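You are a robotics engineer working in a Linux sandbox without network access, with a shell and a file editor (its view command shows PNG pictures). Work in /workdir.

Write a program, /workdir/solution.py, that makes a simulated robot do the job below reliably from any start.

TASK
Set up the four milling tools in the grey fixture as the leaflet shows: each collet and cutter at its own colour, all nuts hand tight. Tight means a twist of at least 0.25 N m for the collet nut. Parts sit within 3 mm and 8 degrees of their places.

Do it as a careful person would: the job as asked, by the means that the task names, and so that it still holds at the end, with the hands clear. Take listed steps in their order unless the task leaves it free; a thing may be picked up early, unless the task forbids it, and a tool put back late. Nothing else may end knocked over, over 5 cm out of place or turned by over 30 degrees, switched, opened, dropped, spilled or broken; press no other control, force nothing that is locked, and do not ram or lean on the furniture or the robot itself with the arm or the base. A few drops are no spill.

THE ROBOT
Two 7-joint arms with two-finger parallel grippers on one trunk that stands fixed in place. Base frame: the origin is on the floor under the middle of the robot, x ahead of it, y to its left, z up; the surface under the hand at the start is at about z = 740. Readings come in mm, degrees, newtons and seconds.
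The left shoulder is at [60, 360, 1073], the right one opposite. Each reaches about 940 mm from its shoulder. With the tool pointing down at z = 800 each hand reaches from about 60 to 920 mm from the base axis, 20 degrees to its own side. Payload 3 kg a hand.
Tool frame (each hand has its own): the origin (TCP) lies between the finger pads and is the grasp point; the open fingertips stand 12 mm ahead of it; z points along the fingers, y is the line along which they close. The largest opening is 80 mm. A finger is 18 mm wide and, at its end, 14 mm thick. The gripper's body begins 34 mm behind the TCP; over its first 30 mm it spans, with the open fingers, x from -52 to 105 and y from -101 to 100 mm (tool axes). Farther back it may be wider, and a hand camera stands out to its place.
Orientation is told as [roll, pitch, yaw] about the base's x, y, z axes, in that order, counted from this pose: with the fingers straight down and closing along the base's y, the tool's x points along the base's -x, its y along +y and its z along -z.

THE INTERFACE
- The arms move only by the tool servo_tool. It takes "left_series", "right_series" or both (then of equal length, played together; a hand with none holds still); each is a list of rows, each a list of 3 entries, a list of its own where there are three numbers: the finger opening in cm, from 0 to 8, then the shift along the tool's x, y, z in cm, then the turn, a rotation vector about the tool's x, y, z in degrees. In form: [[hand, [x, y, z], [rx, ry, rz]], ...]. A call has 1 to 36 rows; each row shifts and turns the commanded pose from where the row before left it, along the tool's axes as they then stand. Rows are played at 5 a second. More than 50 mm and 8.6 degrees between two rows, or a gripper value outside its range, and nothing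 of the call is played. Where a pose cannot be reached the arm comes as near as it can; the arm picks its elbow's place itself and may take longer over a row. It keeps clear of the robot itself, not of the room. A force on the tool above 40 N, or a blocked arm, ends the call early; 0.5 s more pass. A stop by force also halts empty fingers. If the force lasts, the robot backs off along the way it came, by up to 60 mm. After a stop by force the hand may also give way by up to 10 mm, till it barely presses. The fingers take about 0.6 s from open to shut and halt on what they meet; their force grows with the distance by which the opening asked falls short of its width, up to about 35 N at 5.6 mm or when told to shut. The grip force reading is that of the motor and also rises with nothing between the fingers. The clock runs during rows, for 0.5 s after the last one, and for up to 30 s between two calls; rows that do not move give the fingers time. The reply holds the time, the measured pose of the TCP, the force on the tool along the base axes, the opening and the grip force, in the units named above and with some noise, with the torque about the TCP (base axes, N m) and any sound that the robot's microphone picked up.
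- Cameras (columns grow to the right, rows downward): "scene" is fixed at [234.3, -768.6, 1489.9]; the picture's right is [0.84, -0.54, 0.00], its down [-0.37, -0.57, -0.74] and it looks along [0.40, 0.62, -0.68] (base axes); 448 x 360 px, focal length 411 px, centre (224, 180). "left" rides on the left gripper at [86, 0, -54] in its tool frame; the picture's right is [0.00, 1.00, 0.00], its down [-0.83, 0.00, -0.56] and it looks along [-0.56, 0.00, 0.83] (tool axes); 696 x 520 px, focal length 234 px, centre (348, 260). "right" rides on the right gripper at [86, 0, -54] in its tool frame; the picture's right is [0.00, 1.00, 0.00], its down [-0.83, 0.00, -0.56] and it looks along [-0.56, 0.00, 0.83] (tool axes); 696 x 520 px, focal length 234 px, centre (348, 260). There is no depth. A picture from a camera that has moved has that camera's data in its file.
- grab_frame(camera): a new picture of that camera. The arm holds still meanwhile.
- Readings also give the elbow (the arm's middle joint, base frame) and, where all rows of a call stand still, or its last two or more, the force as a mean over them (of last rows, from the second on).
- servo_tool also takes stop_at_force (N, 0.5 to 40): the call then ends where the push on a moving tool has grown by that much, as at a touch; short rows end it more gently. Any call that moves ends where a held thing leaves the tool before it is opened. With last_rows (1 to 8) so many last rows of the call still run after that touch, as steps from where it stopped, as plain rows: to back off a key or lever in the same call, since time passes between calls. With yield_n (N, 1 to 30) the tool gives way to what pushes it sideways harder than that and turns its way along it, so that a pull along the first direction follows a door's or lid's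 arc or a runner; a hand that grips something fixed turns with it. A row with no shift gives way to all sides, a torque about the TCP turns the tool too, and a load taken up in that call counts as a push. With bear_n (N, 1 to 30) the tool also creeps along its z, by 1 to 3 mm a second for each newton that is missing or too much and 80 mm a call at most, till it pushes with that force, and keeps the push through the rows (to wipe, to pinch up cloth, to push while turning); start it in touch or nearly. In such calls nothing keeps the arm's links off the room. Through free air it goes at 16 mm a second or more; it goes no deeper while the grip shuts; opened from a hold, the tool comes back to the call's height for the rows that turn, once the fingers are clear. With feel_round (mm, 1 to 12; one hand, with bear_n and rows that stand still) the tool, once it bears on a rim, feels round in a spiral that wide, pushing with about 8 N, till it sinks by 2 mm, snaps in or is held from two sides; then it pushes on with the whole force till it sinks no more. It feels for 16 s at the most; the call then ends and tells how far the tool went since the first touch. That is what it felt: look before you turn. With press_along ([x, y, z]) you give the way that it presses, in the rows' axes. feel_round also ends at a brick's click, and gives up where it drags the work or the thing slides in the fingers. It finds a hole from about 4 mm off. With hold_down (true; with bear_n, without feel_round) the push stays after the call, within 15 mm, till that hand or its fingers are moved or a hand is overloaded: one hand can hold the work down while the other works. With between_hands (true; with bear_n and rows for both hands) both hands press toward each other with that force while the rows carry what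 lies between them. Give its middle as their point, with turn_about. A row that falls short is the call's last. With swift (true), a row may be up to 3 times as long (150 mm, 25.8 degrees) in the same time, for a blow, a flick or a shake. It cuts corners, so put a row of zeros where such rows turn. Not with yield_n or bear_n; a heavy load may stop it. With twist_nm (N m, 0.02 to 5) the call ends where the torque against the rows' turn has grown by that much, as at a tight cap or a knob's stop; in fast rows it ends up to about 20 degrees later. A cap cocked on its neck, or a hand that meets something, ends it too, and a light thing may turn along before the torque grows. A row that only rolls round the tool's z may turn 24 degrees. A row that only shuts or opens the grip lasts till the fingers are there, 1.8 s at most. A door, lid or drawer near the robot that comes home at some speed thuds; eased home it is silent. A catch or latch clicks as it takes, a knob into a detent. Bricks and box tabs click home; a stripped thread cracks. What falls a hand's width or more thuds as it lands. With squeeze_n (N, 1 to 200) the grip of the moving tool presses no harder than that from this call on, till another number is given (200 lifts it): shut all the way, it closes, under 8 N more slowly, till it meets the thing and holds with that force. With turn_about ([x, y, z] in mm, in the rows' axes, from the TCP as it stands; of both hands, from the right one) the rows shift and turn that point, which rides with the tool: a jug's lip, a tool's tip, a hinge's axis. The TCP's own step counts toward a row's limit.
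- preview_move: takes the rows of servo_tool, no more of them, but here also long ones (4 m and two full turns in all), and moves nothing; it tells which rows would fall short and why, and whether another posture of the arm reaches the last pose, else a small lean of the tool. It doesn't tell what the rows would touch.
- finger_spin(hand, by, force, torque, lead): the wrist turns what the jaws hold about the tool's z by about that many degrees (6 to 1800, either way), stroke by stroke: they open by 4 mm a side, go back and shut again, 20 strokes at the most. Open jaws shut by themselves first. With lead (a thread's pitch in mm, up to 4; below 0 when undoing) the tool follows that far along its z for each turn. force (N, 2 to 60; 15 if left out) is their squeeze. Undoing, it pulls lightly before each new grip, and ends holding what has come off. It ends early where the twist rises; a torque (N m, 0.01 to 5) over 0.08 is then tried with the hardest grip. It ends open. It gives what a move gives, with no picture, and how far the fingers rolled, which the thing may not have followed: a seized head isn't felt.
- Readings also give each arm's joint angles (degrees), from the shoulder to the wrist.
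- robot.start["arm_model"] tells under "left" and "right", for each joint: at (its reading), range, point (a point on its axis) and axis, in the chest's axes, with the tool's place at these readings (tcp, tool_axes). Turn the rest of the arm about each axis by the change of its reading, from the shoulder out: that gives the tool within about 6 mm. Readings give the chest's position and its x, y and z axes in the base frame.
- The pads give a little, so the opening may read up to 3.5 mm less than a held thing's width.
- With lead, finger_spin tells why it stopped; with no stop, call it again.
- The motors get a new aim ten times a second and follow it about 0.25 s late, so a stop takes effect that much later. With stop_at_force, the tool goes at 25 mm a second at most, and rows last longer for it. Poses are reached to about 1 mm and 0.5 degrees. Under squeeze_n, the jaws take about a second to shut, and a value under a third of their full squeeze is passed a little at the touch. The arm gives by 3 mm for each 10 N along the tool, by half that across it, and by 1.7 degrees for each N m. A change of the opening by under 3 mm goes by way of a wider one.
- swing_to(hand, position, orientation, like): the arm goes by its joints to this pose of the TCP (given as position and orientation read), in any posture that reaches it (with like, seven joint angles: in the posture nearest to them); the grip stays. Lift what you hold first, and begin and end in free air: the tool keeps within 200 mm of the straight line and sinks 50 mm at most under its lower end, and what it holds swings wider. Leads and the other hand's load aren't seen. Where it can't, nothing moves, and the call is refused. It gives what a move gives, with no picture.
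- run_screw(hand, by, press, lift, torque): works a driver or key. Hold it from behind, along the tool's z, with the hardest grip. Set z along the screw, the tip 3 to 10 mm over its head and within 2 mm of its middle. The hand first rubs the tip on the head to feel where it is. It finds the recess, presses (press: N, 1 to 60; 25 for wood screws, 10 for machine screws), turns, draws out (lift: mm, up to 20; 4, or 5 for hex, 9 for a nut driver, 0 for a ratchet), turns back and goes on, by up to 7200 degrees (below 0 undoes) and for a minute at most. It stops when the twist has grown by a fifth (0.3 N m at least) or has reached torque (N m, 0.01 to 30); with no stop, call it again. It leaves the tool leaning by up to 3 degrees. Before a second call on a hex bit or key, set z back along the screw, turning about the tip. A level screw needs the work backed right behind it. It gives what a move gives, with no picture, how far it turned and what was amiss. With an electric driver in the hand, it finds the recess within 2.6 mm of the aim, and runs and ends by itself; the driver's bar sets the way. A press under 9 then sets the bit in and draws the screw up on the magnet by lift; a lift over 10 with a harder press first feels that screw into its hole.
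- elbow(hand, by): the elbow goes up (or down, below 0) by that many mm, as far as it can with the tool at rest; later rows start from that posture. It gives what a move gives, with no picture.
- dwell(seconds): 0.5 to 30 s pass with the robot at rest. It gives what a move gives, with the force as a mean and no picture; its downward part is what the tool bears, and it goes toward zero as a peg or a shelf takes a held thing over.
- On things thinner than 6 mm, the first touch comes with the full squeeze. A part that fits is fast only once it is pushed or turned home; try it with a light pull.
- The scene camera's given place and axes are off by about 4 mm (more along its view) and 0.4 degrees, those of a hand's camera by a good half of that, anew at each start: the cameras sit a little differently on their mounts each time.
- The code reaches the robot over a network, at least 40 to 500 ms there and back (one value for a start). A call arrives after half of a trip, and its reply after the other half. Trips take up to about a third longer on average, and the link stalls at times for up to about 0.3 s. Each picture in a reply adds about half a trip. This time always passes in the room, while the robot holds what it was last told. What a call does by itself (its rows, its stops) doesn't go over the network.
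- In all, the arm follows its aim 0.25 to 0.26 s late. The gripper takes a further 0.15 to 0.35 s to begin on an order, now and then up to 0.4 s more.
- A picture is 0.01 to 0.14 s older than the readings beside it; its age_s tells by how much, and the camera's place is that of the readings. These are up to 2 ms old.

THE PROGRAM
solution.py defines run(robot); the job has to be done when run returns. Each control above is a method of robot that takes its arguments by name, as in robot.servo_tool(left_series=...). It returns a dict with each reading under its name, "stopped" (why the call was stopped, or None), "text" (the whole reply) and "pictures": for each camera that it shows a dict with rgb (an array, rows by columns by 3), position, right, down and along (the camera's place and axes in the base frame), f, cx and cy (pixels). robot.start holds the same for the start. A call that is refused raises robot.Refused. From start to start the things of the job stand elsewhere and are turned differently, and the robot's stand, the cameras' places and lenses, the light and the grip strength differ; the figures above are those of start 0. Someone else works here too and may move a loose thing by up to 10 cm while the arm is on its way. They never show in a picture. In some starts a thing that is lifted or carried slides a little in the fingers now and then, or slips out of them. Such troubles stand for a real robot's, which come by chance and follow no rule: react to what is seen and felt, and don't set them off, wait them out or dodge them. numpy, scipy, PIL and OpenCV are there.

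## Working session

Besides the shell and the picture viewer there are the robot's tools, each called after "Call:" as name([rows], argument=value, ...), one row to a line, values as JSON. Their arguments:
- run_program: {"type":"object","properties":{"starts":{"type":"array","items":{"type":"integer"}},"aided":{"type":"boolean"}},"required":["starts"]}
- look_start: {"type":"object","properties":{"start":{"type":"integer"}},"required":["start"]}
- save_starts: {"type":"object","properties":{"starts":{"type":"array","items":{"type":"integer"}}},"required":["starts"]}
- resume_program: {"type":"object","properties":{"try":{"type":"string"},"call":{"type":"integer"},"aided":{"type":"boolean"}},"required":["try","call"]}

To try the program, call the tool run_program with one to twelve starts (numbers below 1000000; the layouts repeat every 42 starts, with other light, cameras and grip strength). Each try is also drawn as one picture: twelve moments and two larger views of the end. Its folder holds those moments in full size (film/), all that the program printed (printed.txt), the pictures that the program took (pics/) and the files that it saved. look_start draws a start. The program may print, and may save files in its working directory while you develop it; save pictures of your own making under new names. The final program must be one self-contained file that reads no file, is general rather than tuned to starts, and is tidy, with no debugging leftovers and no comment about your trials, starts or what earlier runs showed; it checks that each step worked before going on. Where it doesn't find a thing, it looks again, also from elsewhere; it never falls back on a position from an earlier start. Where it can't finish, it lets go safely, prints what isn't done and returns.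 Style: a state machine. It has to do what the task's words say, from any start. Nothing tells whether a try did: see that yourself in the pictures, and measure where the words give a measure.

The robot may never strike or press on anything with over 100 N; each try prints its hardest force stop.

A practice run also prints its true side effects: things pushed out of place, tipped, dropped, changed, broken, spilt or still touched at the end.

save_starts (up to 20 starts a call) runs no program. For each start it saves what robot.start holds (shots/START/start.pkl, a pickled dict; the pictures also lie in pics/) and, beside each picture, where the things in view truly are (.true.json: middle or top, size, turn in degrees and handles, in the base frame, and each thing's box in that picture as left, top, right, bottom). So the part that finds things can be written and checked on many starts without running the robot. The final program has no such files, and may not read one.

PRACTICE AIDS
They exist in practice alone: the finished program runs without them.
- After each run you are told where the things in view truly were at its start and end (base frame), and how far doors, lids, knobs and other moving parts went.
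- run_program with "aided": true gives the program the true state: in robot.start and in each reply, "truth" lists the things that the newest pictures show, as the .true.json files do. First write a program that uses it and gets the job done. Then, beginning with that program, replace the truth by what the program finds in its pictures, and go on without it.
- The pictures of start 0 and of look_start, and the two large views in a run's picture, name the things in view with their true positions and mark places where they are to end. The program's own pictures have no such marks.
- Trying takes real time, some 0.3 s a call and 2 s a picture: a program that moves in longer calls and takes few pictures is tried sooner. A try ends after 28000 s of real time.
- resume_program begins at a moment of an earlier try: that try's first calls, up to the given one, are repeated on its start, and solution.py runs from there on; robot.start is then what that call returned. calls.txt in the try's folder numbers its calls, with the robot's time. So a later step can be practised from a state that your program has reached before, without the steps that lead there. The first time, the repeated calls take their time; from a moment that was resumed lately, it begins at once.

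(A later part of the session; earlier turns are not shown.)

```bash
cd /workdir; mkdir -p tools viz; cat > tools/truth.py <<'E'
import json,pickle,numpy as np
def things(s):
    out=[]
    for c in ('scene','right','left'):
        for t in json.load(open(f'/workdir/shots/{s}/pics/000_{c}.true.json'))['things']:
            if not any(o['name']==t['name'] and o['centre']==t['centre'] for o in out): out.append(t)
    return out
def start(s): return pickle.load(open(f'/workdir/shots/{s}/start.pkl','rb'))
E
cd tools; python3 -c "
from truth import *
for s in list(range(44))+[84]:
    T=things(s); d=start(s)
    print('==',s,len(T),d['left_position'],d['right_position'],d['chest position'])
    def f(t): return '(%d,%d,%d y%d t%d)'%(*t['centre'],t['yaw'],t['tilt'])
    print(' H',*[f(t) for t in T if t['name']=='tool holder'])
    print(' N',*[f(t) for t in T if t['name']=='collet nut'])
    print(' C',*[t['name'][0]+f(t) for t in T if t['name'].endswith('collet')])
    print(' K',*[t['name'][0]+f(t) for t in T if t['name'].endswith('cutter')])
    o=[t for t in T if not any(k in t['name'] for k in ('holder','collet','cutter'))]
    if o: print(o)
" | cut -c1-160 | head -230
```

```text
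== 0 16 [650.4, 226.9, 1028.2] [493.6, -168.8, 1090.1] [0.0, 0.0, 1073.0]
 H (739,402,763 y160 t90) (804,25,763 y-103 t90) (421,85,763 y-75 t90) (579,25,761 y-32 t74)
 N (874,-56,752 y-69 t0) (758,-88,752 y-76 t0) (809,-161,752 y143 t0) (755,-268,752 y-112 t0)
 C r(681,-443,763 y-162 t0) y(576,-267,757 y-173 t0) g(840,-464,757 y-177 t0) b(624,-461,763 y-162 t0)
 K b(642,-518,779 y-162 t0) t(756,-481,781 y-162 t0) e(585,-537,781 y-162 t0) r(699,-500,780 y-162 t0)
== 1 16 [545.5, 217.0, 1096.4] [453.8, -252.1, 1088.7] [0.1, 0.0, 1073.0]
 H (486,111,763 y-140 t90) (486,-52,763 y-32 t90) (421,246,763 y45 t90) (699,-55,763 y-39 t90)
 N (733,72,752 y-73 t0) (827,-18,752 y21 t0) (736,-184,752 y136 t0) (775,-296,752 y114 t0)
 C r(709,-319,757 y62 t0) y(534,-214,757 y-158 t0) g(825,-374,757 y14 t0) b(615,-353,751 y175 t83)
 K b(639,-480,779 y-177 t0) t(759,-474,781 y-177 t0) e(579,-483,781 y-177 t0) r(699,-477,780 y-177 t0)
== 2 16 [583.0, 204.0, 1076.1] [629.1, -221.0, 1046.2] [0.0, -0.0, 1072.9]
 H (602,268,804 y-90 t0) (401,60,763 y-96 t90) (543,37,763 y-157 t90) (789,138,763 y80 t90)
 N (759,18,752 y-85 t0) (699,-82,752 y-88 t0) (797,-195,752 y34 t0) (653,-369,752 y-23 t0)
 C r(688,-303,757 y-146 t0) y(534,-349,757 y134 t0) g(665,-448,763 y-177 t0) b(545,-456,763 y-177 t0)
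 K b(549,-516,779 y-177 t0) t(668,-508,781 y-177 t0) e(489,-519,781 y-177 t0) r(608,-512,780 y-177 t0)
== 3 16 [584.7, 174.7, 1082.2] [503.9, -196.2, 1119.9] [0.1, -0.0, 1073.1]
 H (489,251,763 y13 t90) (397,-22,763 y-58 t90) (668,100,762 y-116 t73) (712,-116,763 y69 t90)
 N (758,13,752 y-138 t0) (820,-71,752 y133 t0) (739,-227,752 y4 t0) (719,-334,752 y38 t0)
 C r(652,-366,757 y-125 t0) y(480,-240,757 y127 t0) g(823,-420,757 y-148 t0) b(538,-436,763 y170 t0)
 K b(528,-495,779 y170 t0) t(647,-515,781 y170 t0) e(469,-485,781 y170 t0) r(587,-505,780 y170 t0)
== 4 16 [485.4, 329.0, 1016.7] [628.4, -176.9, 1120.9] [0.0, -0.0, 1072.8]
 H (819,171,763 y-93 t90) (807,359,763 y-11 t90) (517,179,762 y-6 t73) (436,247,763 y178 t90)
 N (726,78,752 y40 t0) (840,2,752 y-56 t0) (713,-72,752 y-96 t0) (823,-217,752 y172 t0)
 C r(740,-167,757 y58 t0) y(560,-238,757 y69 t0) g(816,-282,757 y173 t0) b(552,-167,757 y173 t0)
 K b(630,-393,779 y179 t0) t(750,-396,781 y179 t0) e(570,-392,781 y179 t0) r(690,-395,780 y179 t0)
== 5 16 [471.5, 225.3, 1036.5] [595.5, -292.2, 1016.9] [0.0, 0.1, 1073.1]
 H (840,192,763 y129 t90) (532,53,763 y-137 t90) (665,107,765 y-90 t90) (741,-46,761 y116 t74)
 N (812,66,752 y120 t0) (698,-133,752 y164 t0) (790,-69,752 y-7 t0) (787,-229,752 y-9 t0)
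 C r(762,-297,757 y-110 t0) y(512,-270,757 y135 t0) g(683,-318,757 y-43 t0) b(620,-364,757 y97 t0)
 K b(625,-512,779 y177 t0) t(745,-518,781 y177 t0) e(566,-509,781 y177 t0) r(685,-515,780 y177 t0)
== 6 16 [488.7, 285.5, 1109.4] [562.3, -168.5, 1067.9] [-0.3, -0.2, 1072.9]
 H (485,57,763 y-119 t90) (461,-131,763 y154 t90) (597,414,763 y164 t90) (833,275,763 y143 t90)
 N (736,92,752 y-47 t0) (759,-20,752 y12 t0) (728,-195,752 y115 t0) (773,-283,752 y70 t0)
 C r(685,-312,757 y43 t0) y(558,-266,757 y-102 t0) g(758,-397,757 y39 t0) b(634,-311,751 y-16 t83)
 K b(549,-446,779 y-174 t0) t(668,-434,781 y-174 t0) e(489,-452,781 y-174 t0) r(608,-440,780 y-174 t0)
== 7 16 [459.0, 302.1, 1072.5] [546.1, -187.2, 1025.7] [-0.3, -0.2, 1072.8]
 H (464,124,763 y-113 t90) (559,331,763 y-179 t90) (761,66,763 y174 t90) (737,336,763 y-1 t90)
 N (722,-19,752 y6 t0) (712,-106,752 y-108 t0) (800,-157,752 y-21 t0) (714,-232,752 y147 t0)
 C r(701,-292,757 y78 t0) y(382,-394,757 y-145 t0) g(804,-321,757 y14 t0) b(544,-339,757 y85 t0)
 K b(656,-518,779 y-157 t0) t(767,-472,781 y-157 t0) e(601,-542,781 y-157 t0) r(711,-495,780 y-157 t0)
== 8 16 [479.2, 246.2, 1047.8] [655.3, -202.9, 1070.1] [-0.2, 0.1, 1073.1]
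 H (434,71,763 y8 t90) (456,246,763 y-160 t90) (710,-43,763 y-90 t90) (759,83,763 y-90 t90)
 N (773,-15,752 y-173 t0) (803,-95,752 y-140 t0) (709,-170,752 y-72 t0) (793,-191,752 y91 t0)
 C r(797,-275,757 y-118 t0) y(494,-307,757 y-171 t0) g(811,-447,757 y-93 t0) b(492,-215,757 y104 t0)
 K b(572,-508,779 y-176 t0) t(692,-500,781 y-176 t0) e(513,-511,781 y-176 t0) r(632,-504,780 y-176 t0)
== 9 16 [561.3, 296.0, 1109.9] [539.6, -253.8, 1064.3] [0.2, 0.0, 1073.0]
 H (465,35,763 y119 t90) (727,-36,763 y-48 t90) (821,231,763 y115 t90) (703,80,763 y162 t90)
 N (799,72,752 y-46 t0) (807,-68,752 y-150 t0) (827,-186,752 y109 t0) (728,-183,752 y134 t0)
 C r(789,-283,757 y44 t0) y(526,-227,757 y160 t0) g(748,-408,757 y-59 t0) b(513,-454,763 y-166 t0)
 K b(527,-512,779 y-166 t0) t(644,-483,781 y-166 t0) e(469,-527,781 y-166 t0) r(585,-498,780 y-166 t0)
== 10 16 [626.9, 263.4, 1120.4] [578.4, -306.9, 1078.2] [-0.1, -0.2, 1073.1]
 H (723,-32,762 y-142 t73) (377,154,763 y80 t90) (809,175,763 y-124 t90) (480,-57,763 y70 t90)
 N (722,-88,752 y-99 t0) (789,-11,752 y-60 t0) (703,-269,752 y102 t0) (773,-241,752 y-132 t0)
 C r(757,-343,757 y-176 t0) y(585,-390,757 y33 t0) g(833,-262,757 y167 t0) b(523,-347,757 y-97 t0)
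 K b(636,-512,779 y176 t0) t(755,-521,781 y176 t0) e(576,-508,781 y176 t0) r(695,-517,780 y176 t0)
== 11 16 [523.4, 296.5, 1096.7] [621.2, -190.4, 1041.8] [-0.2, 0.1, 1073.1]
 H (762,135,763 y-150 t90) (488,370,763 y15 t90) (435,115,763 y-48 t90) (698,222,804 y-90 t0)
 N (760,65,752 y-90 t0) (736,-59,752 y-155 t0) (764,-139,752 y3 t0) (756,-297,752 y-91 t0)
 C r(642,-380,763 y-171 t0) y(546,-302,757 y-118 t0) g(813,-348,757 y2 t0) b(658,-272,757 y117 t0)
 K b(592,-448,779 y-171 t0) t(711,-429,781 y-171 t0) e(533,-458,781 y-171 t0) r(651,-439,780 y-171 t0)
== 12 16 [507.1, 246.1, 1083.6] [637.1, -128.0, 1052.6] [0.1, -0.1, 1073.0]
 H (428,190,763 y-51 t90) (827,244,763 y-114 t90) (698,319,804 y0 t0) (586,150,763 y-108 t81)
 N (792,49,752 y52 t0) (752,-29,752 y-170 t0) (769,-110,752 y59 t0) (760,-194,752 y149 t0)
 C r(670,-400,763 y-160 t0) y(605,-273,757 y150 t0) g(735,-256,757 y-146 t0) b(555,-238,757 y-164 t0)
 K b(634,-477,779 y-160 t0) t(747,-436,781 y-160 t0) e(578,-498,781 y-160 t0) r(691,-456,780 y-160 t0)
== 13 16 [504.0, 131.8, 1066.6] [501.8, -340.6, 1099.2] [0.1, 0.1, 1072.9]
 H (543,133,763 y163 t90) (545,11,763 y-133 t90) (590,-138,763 y-110 t90) (729,259,763 y-156 t90)
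 N (780,-172,752 y-169 t0) (870,-200,752 y156 t0) (765,-253,752 y162 t0) (852,-370,752 y-146 t0)
 C r(729,-495,757 y39 t0) y(602,-567,763 y164 t0) g(912,-589,757 y-128 t0) b(746,-404,757 y-14 t0)
 K b(644,-641,779 y164 t0) t(759,-673,781 y164 t0) e(586,-625,781 y164 t0) r(702,-657,780 y164 t0)
== 14 16 [558.6, 304.6, 1035.5] [609.2, -198.4, 1094.3] [-0.0, -0.1, 1073.0]
 H (609,379,763 y140 t90) (529,45,761 y43 t74) (462,197,763 y168 t90) (845,-69,765 y79 t90)
 N (807,109,752 y-172 t0) (828,-105,752 y82 t0) (820,-211,752 y-81 t0) (713,-299,752 y72 t0)
 C r(703,-369,757 y67 t0) y(399,-280,757 y152 t0) g(853,-326,757 y-24 t0) b(641,-450,763 y-176 t0)
 K b(645,-510,779 y-176 t0) t(765,-502,781 y-176 t0) e(585,-514,781 y-176 t0) r(705,-506,780 y-176 t0)
== 15 16 [468.9, 245.9, 1049.0] [502.8, -184.3, 1065.3] [-0.0, -0.1, 1072.9]
 H (473,58,763 y161 t90) (831,177,763 y88 t90) (821,315,763 y55 t90) (551,169,763 y134 t90)
 N (743,33,752 y-94 t0) (750,-46,752 y-90 t0) (825,-37,752 y49 t0) (831,-119,752 y-88 t0)
 C r(697,-100,757 y-52 t0) y(482,-132,757 y-13 t0) g(790,-288,757 y-61 t0) b(667,-268,751 y59 t83)
 K b(640,-383,779 y-171 t0) t(759,-364,781 y-171 t0) e(581,-392,781 y-171 t0) r(699,-373,780 y-171 t0)
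== 16 16 [494.5, 215.0, 1062.1] [595.7, -249.6, 1028.3] [0.1, -0.0, 1073.1]
 H (474,-112,763 y-108 t90) (766,8,763 y-13 t90) (625,337,763 y-176 t90) (862,171,763 y-89 t90)
 N (827,-157,752 y161 t0) (710,-122,752 y-97 t0) (697,-207,752 y-44 t0) (740,-300,752 y53 t0)
 C r(674,-396,757 y-139 t0) y(539,-394,757 y148 t0) g(821,-378,757 y127 t0) b(512,-445,757 y-103 t0)
 K b(636,-555,779 y164 t0) t(752,-588,781 y164 t0) e(579,-539,781 y164 t0) r(694,-571,780 y164 t0)
== 17 16 [581.1, 214.6, 1038.5] [518.6, -163.1, 1049.9] [-0.0, 0.1, 1072.8]
 H (494,151,763 y151 t90) (518,-104,763 y114 t90) (752,49,763 y-97 t90) (839,212,763 y-109 t90)
 N (847,80,752 y-72 t0) (782,-93,752 y21 t0) (779,-223,752 y-144 t0) (852,-148,752 y-72 t0)
 C r(751,-297,757 y-42 t0) y(564,-357,757 y96 t0) g(887,-215,757 y2 t0) b(815,-294,757 y162 t0)
 K b(693,-463,779 y-180 t0) t(813,-462,781 y-180 t0) e(633,-464,781 y-180 t0) r(753,-463,780 y-180 t0)
== 18 16 [533.2, 252.6, 1023.7] [486.0, -203.4, 1072.8] [-0.1, 0.0, 1073.0]
 H (755,186,763 y-9 t90) (737,-38,762 y92 t73) (452,35,763 y109 t90) (534,89,761 y120 t74)
 N (699,99,752 y-4 t0) (780,21,752 y-88 t0) (817,-66,752 y105 t0) (698,-82,752 y-108 t0)
 C r(814,-196,757 y-96 t0) y(510,-200,757 y104 t0) g(705,-227,757 y46 t0) b(572,-237,757 y-96 t0)
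 K b(569,-384,779 y-172 t0) t(688,-368,781 y-172 t0) e(510,-393,781 y-172 t0) r(629,-376,780 y-172 t0)
== 19 16 [512.7, 326.0, 1043.0] [554.9, -125.9, 1049.3] [-0.0, 0.1, 1072.9]
 H (905,183,763 y-130 t90) (541,389,763 y179 t90) (698,268,804 y0 t0) (700,65,762 y-136 t73)
 N (786,-7,752 y-91 t0) (810,-134,752 y-66 t0) (718,-200,752 y172 t0) (749,-272,752 y122 t0)
 C r(688,-336,757 y104 t0) y(449,-470,757 y-117 t0) g(792,-479,763 y157 t0) b(681,-433,763 y157 t0)
 K b(658,-488,779 y157 t0) t(769,-535,781 y157 t0) e(603,-465,781 y157 t0) r(714,-511,780 y157 t0)
== 20 16 [498.4, 302.3, 1028.1] [549.6, -119.8, 1075.6] [-0.1, -0.1, 1072.9]
 H (495,225,763 y97 t90) (551,160,763 y-134 t90) (814,326,763 y50 t90) (384,215,763 y125 t90)
 N (698,156,752 y99 t0) (804,-14,752 y-103 t0) (779,-94,752 y130 t0) (692,-247,752 y-85 t0)
 C r(726,-344,763 y171 t0) y(447,-347,757 y-161 t0) g(785,-353,763 y171 t0) b(667,-334,763 y171 t0)
 K b(657,-393,779 y171 t0) t(776,-412,781 y171 t0) e(598,-384,781 y171 t0) r(716,-403,780 y171 t0)
== 21 16 [509.2, 273.0, 1100.8] [685.3, -113.7, 1045.5] [0.1, -0.1, 1073.0]
 H (526,174,761 y-56 t74) (453,-63,763 y95 t90) (417,270,763 y-154 t90) (620,421,763 y19 t90)
 N (761,102,752 y-12 t0) (704,19,752 y7 t0) (725,-144,752 y74 t0) (812,-188,752 y-18 t0)
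 C r(633,-395,763 y-174 t0) y(556,-307,757 y103 t0) g(704,-299,757 y74 t0) b(718,-204,757 y136 t0)
 K b(580,-461,779 y-174 t0) t(699,-448,781 y-174 t0) e(520,-467,781 y-174 t0) r(640,-454,780 y-174 t0)
== 22 16 [669.5, 140.8, 1037.3] [552.1, -301.1, 1099.7] [-0.1, -0.1, 1073.1]
 H (732,-44,761 y178 t74) (429,48,763 y-44 t90) (803,178,763 y-49 t90) (483,-156,761 y-56 t74)
 N (823,-60,752 y-170 t0) (790,-181,752 y94 t0) (717,-227,752 y-102 t0) (716,-344,752 y-77 t0)
 C r(793,-352,757 y33 t0) y(467,-387,757 y47 t0) g(848,-366,757 y1 t0) b(636,-535,763 y164 t0)
 K b(620,-593,779 y164 t0) t(735,-625,781 y164 t0) e(562,-576,781 y164 t0) r(678,-609,780 y164 t0)
== 23 16 [469.4, 260.7, 1024.6] [677.6, -123.6, 1069.3] [0.0, 0.2, 1073.1]
 H (390,70,763 y62 t90) (896,243,763 y157 t90) (474,347,763 y89 t90) (707,347,763 y-170 t90)
 N (738,56,752 y-56 t0) (701,-68,752 y17 t0) (706,-226,752 y-38 t0) (867,-258,752 y2 t0)
 C r(775,-301,757 y29 t0) y(578,-323,757 y76 t0) g(844,-390,757 y21 t0) b(495,-267,757 y174 t0)
 K b(585,-489,779 y-179 t0) t(705,-486,781 y-179 t0) e(525,-490,781 y-179 t0) r(645,-487,780 y-179 t0)
== 24 16 [643.5, 223.1, 1053.4] [632.5, -282.2, 1029.9] [-0.1, 0.1, 1072.9]
 H (408,214,763 y125 t90) (833,9,761 y92 t74) (738,-26,762 y-122 t73) (539,-13,765 y-38 t90)
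 N (813,131,752 y155 t0) (700,-209,752 y-55 t0) (808,-178,752 y106 t0) (740,-280,752 y-82 t0)
 C r(711,-464,763 y161 t0) y(365,-279,757 y28 t0) g(835,-309,757 y-178 t0) b(724,-356,757 y98 t0)
 K b(635,-502,779 y161 t0) t(749,-540,781 y161 t0) e(578,-482,781 y161 t0) r(692,-521,780 y161 t0)
== 25 16 [643.0, 275.5, 1034.7] [622.3, -184.1, 1032.4] [-0.1, 0.0, 1073.2]
 H (891,273,763 y147 t90) (563,301,763 y-79 t90) (490,87,763 y-129 t90) (841,119,763 y5 t90)
 N (750,-75,752 y168 t0) (756,-161,752 y-54 t0) (831,-91,752 y180 t0) (801,-245,752 y66 t0)
 C r(798,-316,757 y-82 t0) y(535,-208,757 y127 t0) g(854,-325,757 y111 t0) b(597,-227,757 y41 t0)
 K b(616,-464,779 y-174 t0) t(736,-452,781 y-174 t0) e(557,-470,781 y-174 t0) r(676,-458,780 y-174 t0)
== 26 16 [514.8, 250.6, 1057.1] [596.8, -249.3, 1102.7] [0.1, -0.2, 1073.1]
 H (797,147,763 y84 t90) (533,-21,765 y12 t90) (702,65,763 y-50 t90) (517,74,763 y97 t90)
 N (804,-57,752 y164 t0) (719,-62,752 y102 t0) (757,-147,752 y79 t0) (703,-288,752 y-76 t0)
 C r(654,-447,763 y171 t0) y(510,-327,757 y-120 t0) g(825,-338,757 y-46 t0) b(765,-304,757 y-86 t0)
 K b(585,-496,779 y171 t0) t(704,-516,781 y171 t0) e(526,-486,781 y171 t0) r(644,-506,780 y171 t0)
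== 27 16 [596.9, 255.0, 1018.1] [574.3, -204.7, 1110.1] [-0.0, 0.1, 1072.9]
 H (536,-45,763 y-137 t90) (771,-11,763 y179 t90) (698,273,763 y-153 t90) (453,188,763 y22 t90)
 N (802,-100,752 y-108 t0) (721,-205,752 y54 t0) (723,-342,752 y30 t0) (810,-270,752 y28 t0)
 C r(583,-537,763 y-173 t0) y(464,-553,763 y-173 t0) g(755,-428,757 y-164 t0) b(676,-454,757 y176 t0)
 K b(531,-604,779 y-173 t0) t(650,-589,781 y-173 t0) e(472,-612,781 y-173 t0) r(591,-597,780 y-173 t0)
== 28 16 [546.9, 360.7, 1034.1] [539.3, -205.7, 1061.4] [-0.1, 0.1, 1073.0]
 H (790,288,763 y-57 t90) (453,3,763 y-77 t90) (805,412,763 y-171 t90) (650,156,763 y-99 t78)
 N (742,102,752 y-7 t0) (776,-25,752 y-113 t0) (849,-77,752 y64 t0) (696,-239,752 y-86 t0)
 C r(771,-164,757 y86 t0) y(510,-128,757 y-99 t0) g(809,-225,757 y-180 t0) b(593,-275,757 y76 t0)
 K b(567,-449,779 y-168 t0) t(684,-424,781 y-168 t0) e(508,-462,781 y-168 t0) r(626,-437,780 y-168 t0)
== 29 16 [626.7, 252.8, 1107.2] [542.7, -221.6, 1074.1] [0.1, 0.2, 1073.1]
 H (671,406,763 y176 t90) (828,106,763 y-79 t90) (538,198,763 y21 t90) (488,-15,763 y143 t90)
 N (879,-65,752 y6 t0) (746,-31,752 y-40 t0) (823,-150,752 y-128 t0) (848,-298,752 y-80 t0)
 C r(677,-382,763 y-166 t0) y(566,-186,757 y153 t0) g(884,-400,757 y86 t0) b(618,-397,763 y-166 t0)
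 K b(633,-455,779 y-166 t0) t(749,-426,781 y-166 t0) e(575,-469,781 y-166 t0) r(691,-440,780 y-166 t0)
== 30 16 [591.2, 228.1, 1079.6] [596.3, -326.3, 1041.0] [0.2, -0.0, 1072.8]
 H (483,-12,763 y-79 t90) (472,130,763 y-176 t90) (554,23,764 y-29 t90) (808,190,763 y58 t90)
 N (704,3,752 y114 t0) (765,-127,752 y164 t0) (845,-91,752 y14 t0) (734,-286,752 y87 t0)
 C r(671,-472,763 y-174 t0) y(556,-390,757 y106 t0) g(755,-360,757 y124 t0) b(707,-399,757 y-3 t0)
 K b(617,-537,779 y-174 t0) t(736,-525,781 y-174 t0) e(557,-543,781 y-174 t0) r(676,-531,780 y-174 t0)
== 31 16 [664.7, 205.9, 1024.3] [623.1, -277.2, 1038.8] [-0.1, 0.2, 1073.0]
 H (509,175,763 y0 t90) (382,-44,763 y74 t90) (877,223,763 y2 t90) (433,-198,763 y71 t90)
 N (788,6,752 y-77 t0) (728,-114,752 y127 t0) (737,-194,752 y77 t0) (842,-327,752 y-47 t0)
 C r(704,-405,757 y71 t0) y(437,-425,757 y-137 t0) g(695,-299,757 y-90 t0) b(576,-384,757 y-105 t0)
 K b(657,-547,779 y160 t0) t(770,-588,781 y160 t0) e(601,-526,781 y160 t0) r(714,-567,780 y160 t0)
== 32 16 [545.3, 212.5, 1032.6] [619.5, -300.2, 1092.1] [0.0, -0.0, 1073.1]
 H (555,-99,763 y-48 t90) (505,-173,763 y88 t90) (912,135,763 y144 t90) (732,46,762 y-113 t73)
 N (830,28,752 y-179 t0) (817,-103,752 y-56 t0) (840,-248,752 y135 t0) (747,-282,752 y-16 t0)
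 C r(719,-498,763 y-177 t0) y(570,-324,757 y40 t0) g(880,-456,757 y40 t0) b(678,-462,757 y106 t0)
 K b(662,-561,779 y-177 t0) t(782,-555,781 y-177 t0) e(602,-564,781 y-177 t0) r(722,-558,780 y-177 t0)
== 33 16 [465.9, 271.2, 1062.8] [503.0, -151.6, 1088.9] [0.0, -0.1, 1073.0]
 H (440,22,763 y71 t90) (869,227,763 y85 t90) (465,186,763 y116 t90) (583,31,761 y-10 t74)
 N (870,100,752 y-146 t0) (870,-128,752 y27 t0) (791,-100,752 y125 t0) (795,-216,752 y6 t0)
 C r(666,-369,763 y-172 t0) y(547,-385,763 y-172 t0) g(855,-391,757 y94 t0) b(607,-377,763 y-172 t0)
 K b(615,-437,779 y-172 t0) t(734,-421,781 y-172 t0) e(556,-445,781 y-172 t0) r(674,-429,780 y-172 t0)
== 34 16 [579.9, 270.7, 1108.4] [632.2, -248.5, 1033.3] [0.1, -0.0, 1072.9]
 H (832,211,763 y86 t90) (521,-29,763 y126 t90) (394,12,763 y109 t90) (707,406,763 y-55 t90)
 N (815,-43,752 y-178 t0) (734,13,752 y105 t0) (700,-65,752 y36 t0) (776,-194,752 y59 t0)
 C r(696,-288,757 y-147 t0) y(505,-329,757 y168 t0) g(781,-279,757 y22 t0) b(683,-386,757 y30 t0)
 K b(609,-511,779 y175 t0) t(729,-521,781 y175 t0) e(549,-506,781 y175 t0) r(669,-516,780 y175 t0)
== 35 16 [532.8, 107.9, 1098.1] [517.6, -353.4, 1017.2] [-0.0, 0.0, 1072.9]
 H (838,14,763 y-67 t90) (533,-274,763 y-135 t90) (726,-115,763 y28 t90) (715,189,763 y133 t90)
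 N (817,-269,752 y36 t0) (697,-258,752 y137 t0) (727,-435,752 y47 t0) (701,-357,752 y-140 t0)
 C r(706,-644,763 y176 t0) y(394,-514,757 y-50 t0) g(706,-564,757 y144 t0) b(527,-529,757 y-19 t0)
 K b(642,-700,779 y176 t0) t(762,-708,781 y176 t0) e(582,-696,781 y176 t0) r(702,-704,780 y176 t0)
== 36 16 [553.0, 273.2, 1051.5] [542.0, -282.0, 1108.2] [-0.0, 0.3, 1072.9]
 H (447,0,763 y-12 t90) (811,-62,763 y151 t90) (825,239,763 y-172 t90) (805,76,763 y5 t90)
 N (706,88,752 y70 t0) (707,-104,752 y50 t0) (733,-214,752 y-30 t0) (726,-287,752 y-172 t0)
 C r(548,-206,757 y-145 t0) y(536,-309,757 y-146 t0) g(805,-259,757 y146 t0) b(658,-448,763 y-178 t0)
 K b(660,-508,779 y-178 t0) t(780,-504,781 y-178 t0) e(600,-509,781 y-178 t0) r(720,-506,780 y-178 t0)
== 37 16 [449.5, 249.6, 1059.9] [625.6, -295.7, 1049.5] [-0.0, -0.0, 1072.9]
 H (704,102,762 y-105 t73) (465,125,763 y-171 t90) (802,192,763 y29 t90) (459,-98,763 y-134 t90)
 N (845,32,752 y-112 t0) (722,-51,752 y-25 t0) (818,-147,752 y39 t0) (735,-167,752 y-33 t0)
 C r(745,-420,763 y-162 t0) y(419,-375,757 y46 t0) g(841,-384,757 y-135 t0) b(674,-404,757 y19 t0)
 K b(706,-496,779 y-162 t0) t(820,-458,781 y-162 t0) e(649,-514,781 y-162 t0) r(763,-477,780 y-162 t0)
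== 38 16 [456.0, 375.6, 1094.3] [671.5, -138.0, 1047.8] [0.0, -0.0, 1073.2]
 H (697,116,763 y-87 t90) (829,297,763 y141 t90) (624,465,761 y115 t74) (818,191,763 y-137 t90)
 N (816,94,752 y-131 t0) (824,-26,752 y28 t0) (737,-42,752 y-111 t0) (732,-120,752 y13 t0)
 C r(529,-275,757 y11 t0) g(769,-250,757 y-83 t0) b(672,-338,763 y173 t0)
 K b(664,-397,779 y173 t0) t(783,-412,781 y173 t0) e(605,-390,781 y173 t0) r(724,-405,780 y173 t0)
[{'name': 'plywood carrier', 'centre': [606.0, 324.0, 775.0], 'size': [180.0, 180.0, 70.0], 'yaw': -94.0, 'tilt': 0, 'foot_top_z': [740.0, 810.0], 'box': [170, 
== 39 16 [644.6, 187.2, 1111.3] [495.4, -390.5, 1050.1] [-0.0, 0.1, 1073.0]
 H (409,-127,763 y-97 t90) (594,-250,763 y-150 t90) (714,204,763 y179 t90) (841,34,763 y89 t90)
 N (748,-198,752 y-54 t0) (886,-200,752 y-137 t0) (796,-354,752 y31 t0) (774,-283,752 y87 t0)
 C r(737,-433,757 y125 t0) y(433,-392,757 y77 t0) g(784,-487,757 y-134 t0) b(837,-440,757 y122 t0)
 K b(652,-627,779 y-178 t0) t(772,-624,781 y-178 t0) e(592,-628,781 y-178 t0) r(712,-625,780 y-178 t0)
== 40 16 [584.4, 229.7, 1065.1] [450.5, -299.5, 1074.7] [-0.0, 0.1, 1073.0]
 H (884,123,763 y-120 t90) (826,-46,763 y-87 t90) (511,-137,763 y85 t90) (585,278,763 y151 t90)
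 N (748,-40,752 y-88 t0) (807,-150,752 y41 t0) (729,-289,752 y166 t0) (772,-387,752 y-153 t0)
 C r(717,-479,757 y116 t0) y(422,-355,757 y-46 t0) g(783,-495,757 y-57 t0) b(665,-424,757 y-108 t0)
 K b(535,-622,779 y-162 t0) t(649,-585,781 y-162 t0) e(478,-641,781 y-162 t0) r(592,-603,780 y-162 t0)
== 41 16 [522.4, 269.3, 1082.3] [672.3, -152.3, 1084.8] [0.0, -0.0, 1073.1]
 H (561,95,765 y13 t95) (458,-49,763 y43 t90) (451,287,763 y-169 t90) (466,120,763 y98 t90)
 N (794,220,752 y46 t0) (819,-53,752 y179 t0) (736,-40,752 y119 t0) (775,-193,752 y158 t0)
 C r(700,-267,757 y-169 t0) y(550,-226,757 y13 t0) g(686,-213,757 y-84 t0) b(682,-404,763 y-168 t0)
 K b(695,-462,779 y-168 t0) t(812,-437,781 y-168 t0) e(636,-475,781 y-168 t0) r(753,-450,780 y-168 t0)
== 42 16 [514.7, 230.0, 1061.0] [564.6, -186.2, 1024.0] [0.1, 0.1, 1073.2]
 H (739,402,763 y160 t90) (804,25,763 y-103 t90) (421,85,763 y-75 t90) (579,25,761 y-32 t74)
 N (874,-56,752 y-69 t0) (758,-88,752 y-76 t0) (809,-161,752 y143 t0) (755,-268,752 y-112 t0)
 C r(681,-443,763 y-162 t0) y(576,-267,757 y-173 t0) g(840,-464,757 y-177 t0) b(624,-461,763 y-162 t0)
 K b(642,-518,779 y-162 t0) t(756,-481,781 y-162 t0) e(585,-537,781 y-162 t0) r(699,-500,780 y-162 t0)
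== 43 16 [573.5, 206.6, 1029.0] [607.7, -243.3, 1090.2] [0.1, 0.0, 1073.1]
 H (486,111,763 y-140 t90) (486,-52,763 y-32 t90) (421,246,763 y45 t90) (699,-55,763 y-39 t90)
 N (733,72,752 y-73 t0) (827,-18,752 y21 t0) (736,-184,752 y136 t0) (775,-296,752 y114 t0)
 C r(709,-319,757 y62 t0) y(534,-214,757 y-158 t0) g(825,-374,757 y14 t0) b(615,-353,751 y175 t83)
 K b(639,-480,779 y-177 t0) t(759,-474,781 y-177 t0) e(579,-483,781 y-177 t0) r(699,-477,780 y-177 t0)
== 84 16 [467.8, 223.8, 1118.6] [538.0, -225.0, 1062.6] [0.0, -0.0, 1072.9]
 H (739,402,763 y160 t90) (804,25,763 y-103 t90) (421,85,763 y-75 t90) (579,25,761 y-32 t74)
 N (874,-56,752 y-69 t0) (758,-88,752 y-76 t0) (809,-161,752 y143 t0) (755,-268,752 y-112 t0)
 C r(681,-443,763 y-162 t0) y(576,-267,757 y-173 t0) g(840,-464,757 y-177 t0) b(624,-461,763 y-162 t0)
 K b(642,-518,779 y-162 t0) t(756,-481,781 y-162 t0) e(585,-537,781 y-162 t0) r(699,-500,780 y-162 t0)
```

```bash
cd /workdir; python3 -c "
from PIL import Image
W,H=448,360
for k in range(1):
    im=Image.new('RGB',(W*4,H*3))
    for i in range(12):
        im.paste(Image.open(f'shots/{k*12+i}/pics/000_scene.png'),((i%4)*W,(i//4)*H))
    im.save(f'viz/scenes{k}.png')
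"
```

```text
(no output)
```

View /workdir/viz/scenes0.png

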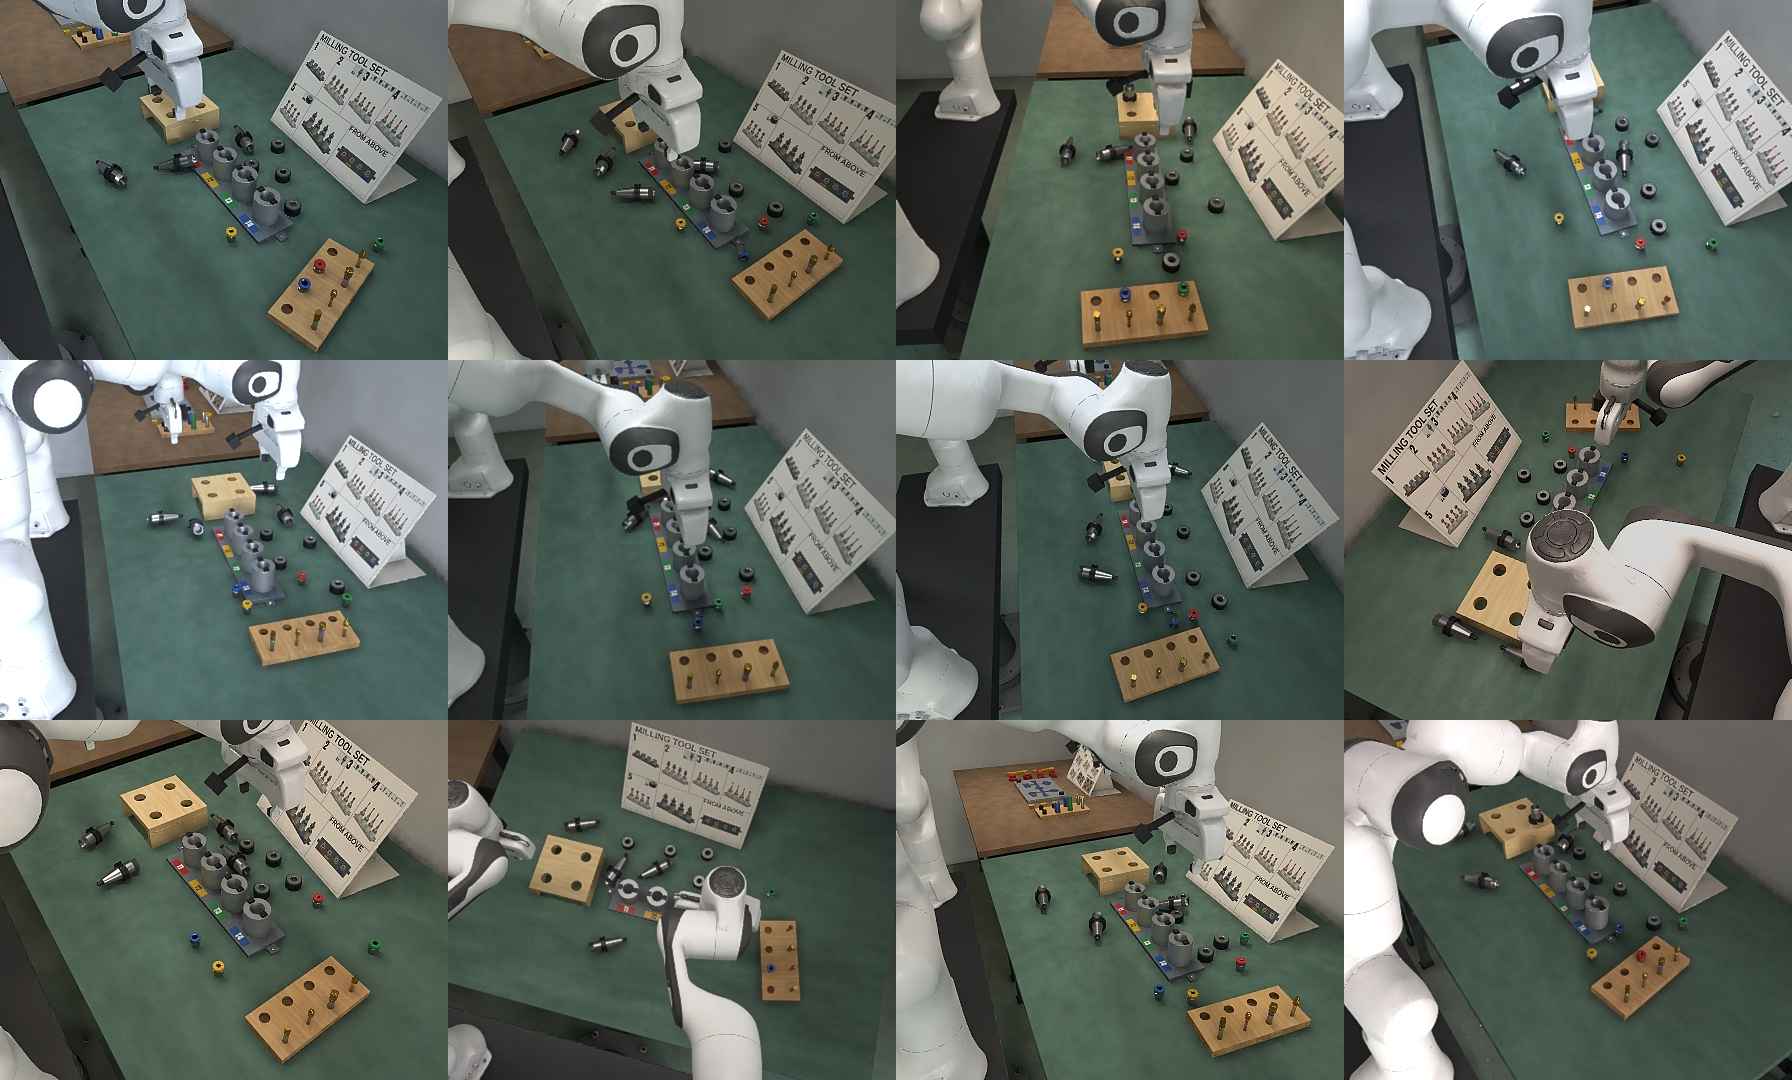

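```bash
cd /workdir; cat > tools/lib0.py <<'E'
import numpy as np, pickle, time
from scipy.spatial.transform import Rotation as Rot
R0=np.diag([-1.,1.,-1.])
def rpy(r,p,y): return Rot.from_euler('xyz',[r,p,y],degrees=True).as_matrix()@R0
def to_rpy(R): return Rot.from_matrix(R@R0).as_euler('xyz',degrees=True)
class B:
    def __init__(s,robot):
        s.r=robot; s.last=robot.start; s.n=0
        s.open={h:robot.start[h+'_gripper_width'] for h in('left','right')}
        for h in s.open: s.open[h]=min(80,s.open[h])
    def pose(s,h): return np.array(s.last[h+'_position'],float), rpy(*s.last[h+'_orientation'])
    def rows(s,h,p,R,op=None,step=45,turn=8,start=None):
        p0,Ra=start or s.pose(h)
        if op is not None: s.open[h]=op
        rv=Rot.from_matrix(Ra.T@R).as_rotvec()
        n=int(max(1,np.ceil(np.linalg.norm(p-p0)/step),np.ceil(np.degrees(np.linalg.norm(rv))/turn)))
        out=[]
        for i in range(n):
            Ri=Ra@Rot.from_rotvec(rv*i/n).as_matrix()
            out.append([s.open[h]/10,list(Ri.T@(p-p0)/n/10),list(np.degrees(rv)/n)])
        return out
    def play(s,h,rows,**k):
        for i in range(0,len(rows),36):
            s.last=s.r.servo_tool(**{h+'_series':rows[i:i+36]},**k)
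            if s.last['stopped']: print('STOP',s.last['stopped']); break
        return s.last
    def move(s,h,p,R=None,op=None,step=45,turn=8,**k):
        if R is None: R=s.pose(h)[1]
        return s.play(h,s.rows(h,np.array(p,float),R,op,step,turn),**k)
    def grip(s,h,op,n=1,**k):
        s.open[h]=op
        return s.play(h,[[op/10,[0,0,0],[0,0,0]]]*n,**k)
    def snap(s,h,name):
        r=s.r.grab_frame(camera=h); s.last={**s.last,**r}
        pickle.dump(r,open(name+'.pkl','wb')); return r
    def show(s,h,tag=''):
        L=s.last; print(tag,'t',L['t'],L[h+'_position'],L[h+'_orientation'],'F',L[h+'_contact_force'],'T',L[h+'_torque'],'w',L[h+'_gripper_width'],'g',L[h+'_grasp_force'],'q',L[h+'_joint angles'],L['stopped'])
E
cat > /tmp/e.py <<'E'
def run(robot):
    b=B(robot)
    print(robot.start.keys())
    r=b.move('left',[500,400,1050]); print(r['text']); print(r.keys(), r['pictures'].keys())
    r=b.move('right',[800,-150,960],rpy(0,0,0)); b.show('right'); print(r['text'])
    r=b.snap('right','a0'); print(r['text'], r.keys())
    for i,(y,z,x) in enumerate([(-150,960,880),(-60,950,910),(-240,950,910),(-60,880,900),(-240,880,900)]):
        b.move('right',[x-40,y,z],rpy(0,-15,0)); b.show('right'); b.snap('right','l%d'%i)
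    b.move('right',[680,-100,960],rpy(0,0,0)); b.snap('right','f0')
    b.move('right',[680,-100,880],rpy(0,0,0)); b.snap('right','f1')
    b.move('right',[680,-450,900],rpy(0,0,0)); b.snap('right','f2')
    b.move('left',[470,85,830],rpy(0,0,0)); b.snap('left','h0'); b.show('left')
E
cat tools/lib0.py /tmp/e.py > solution.py
```

```text
(no output)
```

Call:
run_program(starts=[0], aided=true)

```text
start 0: the program ran to its end; ended at 26 s after 21 calls; force stops 0; side effects: none; picture: runs/005_start0/film.png
truly, at the start (base frame, mm): tool holder middle [739.0, 402.0, 763.0], turned 160.0 degrees; red collet middle [681.0, -443.0, 763.0], turned -162.0 degrees; ball nose cutter middle [642.0, -518.0, 779.0], turned -162.0 degrees; tool holder middle [804.0, 25.0, 763.0], turned -103.0 degrees; yellow collet middle [576.0, -267.0, 757.0], turned -173.0 degrees; taper cutter middle [756.0, -481.0, 781.0], turned -162.0 degrees; tool holder middle [421.0, 85.0, 763.0], turned -75.0 degrees; green collet middle [840.0, -464.0, 757.0], turned -177.0 degrees; end cutter middle [585.0, -537.0, 781.0], turned -162.0 degrees; tool holder middle [579.0, 25.0, 761.0], turned -32.0 degrees; blue collet middle [624.0, -461.0, 763.0], turned -162.0 degrees; roughing cutter middle [699.0, -500.0, 780.0], turned -162.0 degrees; collet nut middle [874.0, -56.0, 752.0], turned -69.0 degrees; collet nut middle [758.0, -88.0, 752.0], turned -76.0 degrees; collet nut middle [809.0, -161.0, 752.0], turned 143.0 degrees; collet nut middle [755.0, -268.0, 752.0], turned -112.0 degrees
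truly, at the end (base frame, mm): tool holder middle [739.0, 402.0, 763.0], turned 160.0 degrees; red collet middle [681.0, -443.0, 763.0], turned -162.0 degrees; ball nose cutter middle [642.0, -518.0, 779.0], turned -162.0 degrees; tool holder middle [804.0, 25.0, 763.0], turned -103.0 degrees; yellow collet middle [576.0, -267.0, 757.0], turned -173.0 degrees; taper cutter middle [756.0, -481.0, 781.0], turned -162.0 degrees; tool holder middle [421.0, 85.0, 763.0], turned -75.0 degrees; green collet middle [840.0, -464.0, 757.0], turned -177.0 degrees; end cutter middle [585.0, -537.0, 781.0], turned -162.0 degrees; tool holder middle [579.0, 25.0, 761.0], turned -32.0 degrees; blue collet middle [624.0, -461.0, 763.0], turned -162.0 degrees; roughing cutter middle [699.0, -500.0, 780.0], turned -162.0 degrees; collet nut middle [874.0, -56.0, 752.0], turned -69.0 degrees; collet nut middle [758.0, -88.0, 752.0], turned -76.0 degrees; collet nut middle [809.0, -161.0, 752.0], turned 143.0 degrees; collet nut middle [755.0, -268.0, 752.0], turned -112.0 degrees
 tool's z of: [250.0, -130.0]
chest position: [0.0, 0.0, 1073.0]
chest axes: [[1.0, 0.0001, -0.0001], [-0.0001, 1.0, 0.0], [0.0001, 0.0, 1.0]]
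dict_keys(['stopped', 'text', 't', 'left_position', 'left_orientation', 'left_contact_force', 'left_torque', 'left_gripper_width', 'left_grasp_force', 'left_joint angles', 'left_elbow', 'right_position', 'right_orientation', 'right_contact_force', 'right_torque', 'right_gripper_width', 'right_grasp_force', 'right_joint angles', 'right_elbow', "left joints allow a turn about the tool's z of", 'chest position', 'chest axes', 'truth', 'pictures']) dict_keys([])
 t 5.0 [800.7, -148.6, 959.3] [0.0, 0.2, 0.0] F [0.3, -0.4, -0.3] T [-0.03, 0.02, -0.01] w 80.0 g 0.0 q [13.3, 49.3, 4.5, 60.3, -3.6, 70.7, 17.4] None
t: 5.0
left_position: [502.5, 399.1, 1049.2]
left_orientation: [0.0, 0.0, 0.0]
left_contact_force: [0.4, -0.2, 0.6]
left_torque: [0.0, 0.01, 0.0]
left_gripper_width: 80.0
left_grasp_force: 0.1
left_joint angles: [-0.5, -16.4, -4.4, 139.9, -1.5, 56.5, -3.9]
left_elbow: [49.5, 367.9, 1399.5]
right_position: [800.7, -148.6, 959.3]
right_orientation: [0.0, 0.2, 0.0]
right_contact_force: [0.3, -0.4, -0.3]
right_torque: [-0.03, 0.02, -0.01]
right_gripper_width: 80.0
right_grasp_force: 0.0
right_joint angles: [13.3, 49.3, 4.5, 60.3, -3.6, 70.7, 17.4]
right_elbow: [344.5, -287.1, 1216.2]
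right joints allow a turn about the tool's z of: [110.0, -240.0]
chest position: [0.2, 0.0, 1073.0]
chest axes: [[1.0, 0.0001, -0.0001], [-0.0001, 1.0, 0.0], [0.0001, 0.0, 1.0]]
taken dict_keys(['stopped', 'text', 'taken', 'truth', 'pictures'])
 t 6.3 [839.3, -150.2, 961.0] [-0.2, -15.0, -0.1] F [-0.1, 0.5, -0.1] T [0.04, -0.01, 0.01] w 80.0 g 0.0 q [14.5, 47.2, 2.0, 67.9, -7.3, 50.8, 19.7] None
 t 7.9 [864.4, -74.1, 949.3] [-0.1, -15.2, 0.3] F [0.1, 0.1, -0.2] T [0.0, 0.03, 0.0] w 80.0 g 0.0 q [20.2, 71.7, 1.8, 25.6, -7.5, 68.6, 22.1] None
 t 10.8 [868.9, -241.7, 950.4] [0.3, -14.9, -0.2] F [-0.6, 0.3, -0.4] T [-0.02, 0.01, 0.03] w 80.0 g 0.1 q [8.5, 50.3, 0.2, 63.9, -2.7, 51.0, 10.2] None
 t 13.2 [859.6, -58.1, 881.9] [0.0, -15.1, 0.2] F [-0.7, 0.1, 0.1] T [0.02, 0.0, 0.01] w 80.0 g 0.1 q [22.7, 75.4, -3.3, 28.5, -2.8, 62.1, 23.0] None
 t 15.9 [859.6, -238.5, 877.7] [0.1, -15.2, -0.2] F [-0.5, 0.1, 0.2] T [-0.01, -0.04, -0.03] w 80.0 g 0.1 q [10.4, 53.6, -2.2, 69.5, -1.0, 42.0, 10.3] None
 t 26.0 [467.6, 87.7, 829.8] [0.0, 0.0, 0.0] F [0.8, -0.2, -0.7] T [0.02, 0.01, 0.01] w 80.0 g 0.1 q [19.4, 17.0, 13.1, 139.0, -9.1, 24.7, 40.3] None
```

```bash
cd /workdir/runs/005_start0; ls . pics film; head -c 2500 printed.txt; cat calls.txt | cut -c1-200 | head
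```

```text
.:
a0.pkl
calls.txt
f0.pkl
f1.pkl
f2.pkl
film
film.png
h0.pkl
l0.pkl
l1.pkl
l2.pkl
l3.pkl
l4.pkl
pics
printed.txt
solution.py

film:
00_0s.png
01_0s.png
02_5s.png
03_5s.png
04_11s.png
05_11s.png
06_16s.png
07_16s.png
08_23s.png
09_23s.png
10_26s.png
11_26s.png

pics:
000_left.json
000_left.png
000_right.json
000_right.png
000_scene.json
000_scene.png
003_right.json
003_right.png
006_right.json
006_right.png
008_right.json
008_right.png
011_right.json
011_right.png
013_right.json
013_right.png
016_right.json
016_right.png
018_right.json
018_right.png
020_right.json
020_right.png
023_right.json
023_right.png
025_left.json
025_left.png
dict_keys(['stopped', 'text', 't', 'left_position', 'left_orientation', 'left_contact_force', 'left_torque', 'left_gripper_width', 'left_grasp_force', 'left_joint angles', 'left_elbow', 'right_position', 'right_orientation', 'right_contact_force', 'right_torque', 'right_gripper_width', 'right_grasp_force', 'right_joint angles', 'right_elbow', 'chest position', 'chest axes', 'truth', 'pictures', 'arm_model'])
t: 2.6
left_position: [502.3, 399.2, 1049.2]
left_orientation: [0.0, 0.0, 0.0]
left_contact_force: [0.5, -0.6, -0.2]
left_torque: [0.02, 0.03, 0.0]
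left_gripper_width: 80.0
left_grasp_force: 0.0
left_joint angles: [-0.5, -16.4, -4.4, 139.8, -1.5, 56.5, -3.9]
left_elbow: [49.5, 367.9, 1399.5]
right_position: [493.6, -168.9, 1090.1]
right_orientation: [0.0, 0.0, -0.1]
right_contact_force: [0.1, -0.5, 1.3]
right_torque: [-0.01, 0.0, 0.02]
right_gripper_width: 80.0
right_grasp_force: 0.1
right_joint angles: [15.3, -13.6, 8.0, 130.7, 2.1, 62.8, 22.2]
right_elbow: [63.3, -347.1, 1401.3]
left joints allow a turn about the tool's z of: [250.0, -130.0]
chest position: [0.0, 0.0, 1073.0]
chest axes: [[1.0, 0.0001, -0.0001], [-0.0001, 1.0, 0.0], [0.0001, 0.0, 1.0]]
dict_keys(['stopped', 'text', 't', 'left_position', 'left_orientation', 'left_contact_force', 'left_torque', 'left_gripper_width', 'left_grasp_force', 'left_joint angles', 'left_elbow', 'right_position', 'right_orientation', 'right_contact_force', 'right_torque', 'right_gripper_width', 'right_grasp_force', 'right_joint angles', 'right_elbow', "left joints allow a turn about the tool's z of", 'chest position', 'chest axes', 'truth', 'pictures']) dict_keys([])
 t 5.0 [800.7, -148.6, 959.3] [0.0, 0.2, 0.0] F [0.3, -0.4, -0.3] T [-0.03, 0.02, -0.01] w 80.0 g 0.0 q [13.3, 49.3, 4.5, 60.3, -3.6, 70.7, 17.4] None
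t: 5.0
left_position: [502.5, 399.1, 1049.2]
left_orientation: [0.0, 0.0, 0.0]
left_contact_force: [0.4, -0.2, 0.6]
left_torque: [0.0, 0.01, 0.0]
left_gripper_width: 80.0
left_grasp_force: 0.1
left_joint angles: [-0.5, -16.4, -4.4, 139.9, -1.5, 56.5, -3.9]
left_elbow: [49.5, 367.9, 1399.5]
right_position: [800.7, -148.6, 959.3]
right_orientation: [0.0, 0.2, 0.0]
right_contact_force: [0.3, -0.4, -0.3]
right_torque: [-0.03, 0.02, -0.01]
right_gripper_width: 80.0
right_grasp_force: 0.0
right_joint angles: [13.3, 49.3, 4.5, 60.3, -3.6, 70.7, 17.4]
right_elbow: [344.5, -287.1, 1216.2]
right joints allow a turn about the tool's z of: [110.0, -240.0]
chest position: [0.2, 0.0, 1073.0]
chest axes: [[1.0, 0.01 2.6 s servo_tool
2 5.0 s servo_tool
3 5.1 s grab_frame
4 6.3 s servo_tool
5 6.4 s grab_frame
6 7.9 s servo_tool
7 8.1 s grab_frame
8 10.8 s servo_tool
9 10.9 s grab_frame
10 13.2 s servo_tool
```

```bash
cd /workdir/runs/005_start0; python3 -c "
from PIL import Image
im=Image.new('RGB',(696*2,520*2))
for i,n in enumerate(['008','011','013','016']):
    im.paste(Image.open(f'pics/{n}_right.png').rotate(180),((i%2)*696,(i//2)*520))
im.save('/workdir/viz/a.png')
im=Image.new('RGB',(696*2,520*2))
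for i,n in enumerate(['018_right','020_right','023_right','025_left']):
    im.paste(Image.open(f'pics/{n}.png').rotate(180),((i%2)*696,(i//2)*520))
im.save('/workdir/viz/b.png')
"
```

```text
(no output)
```

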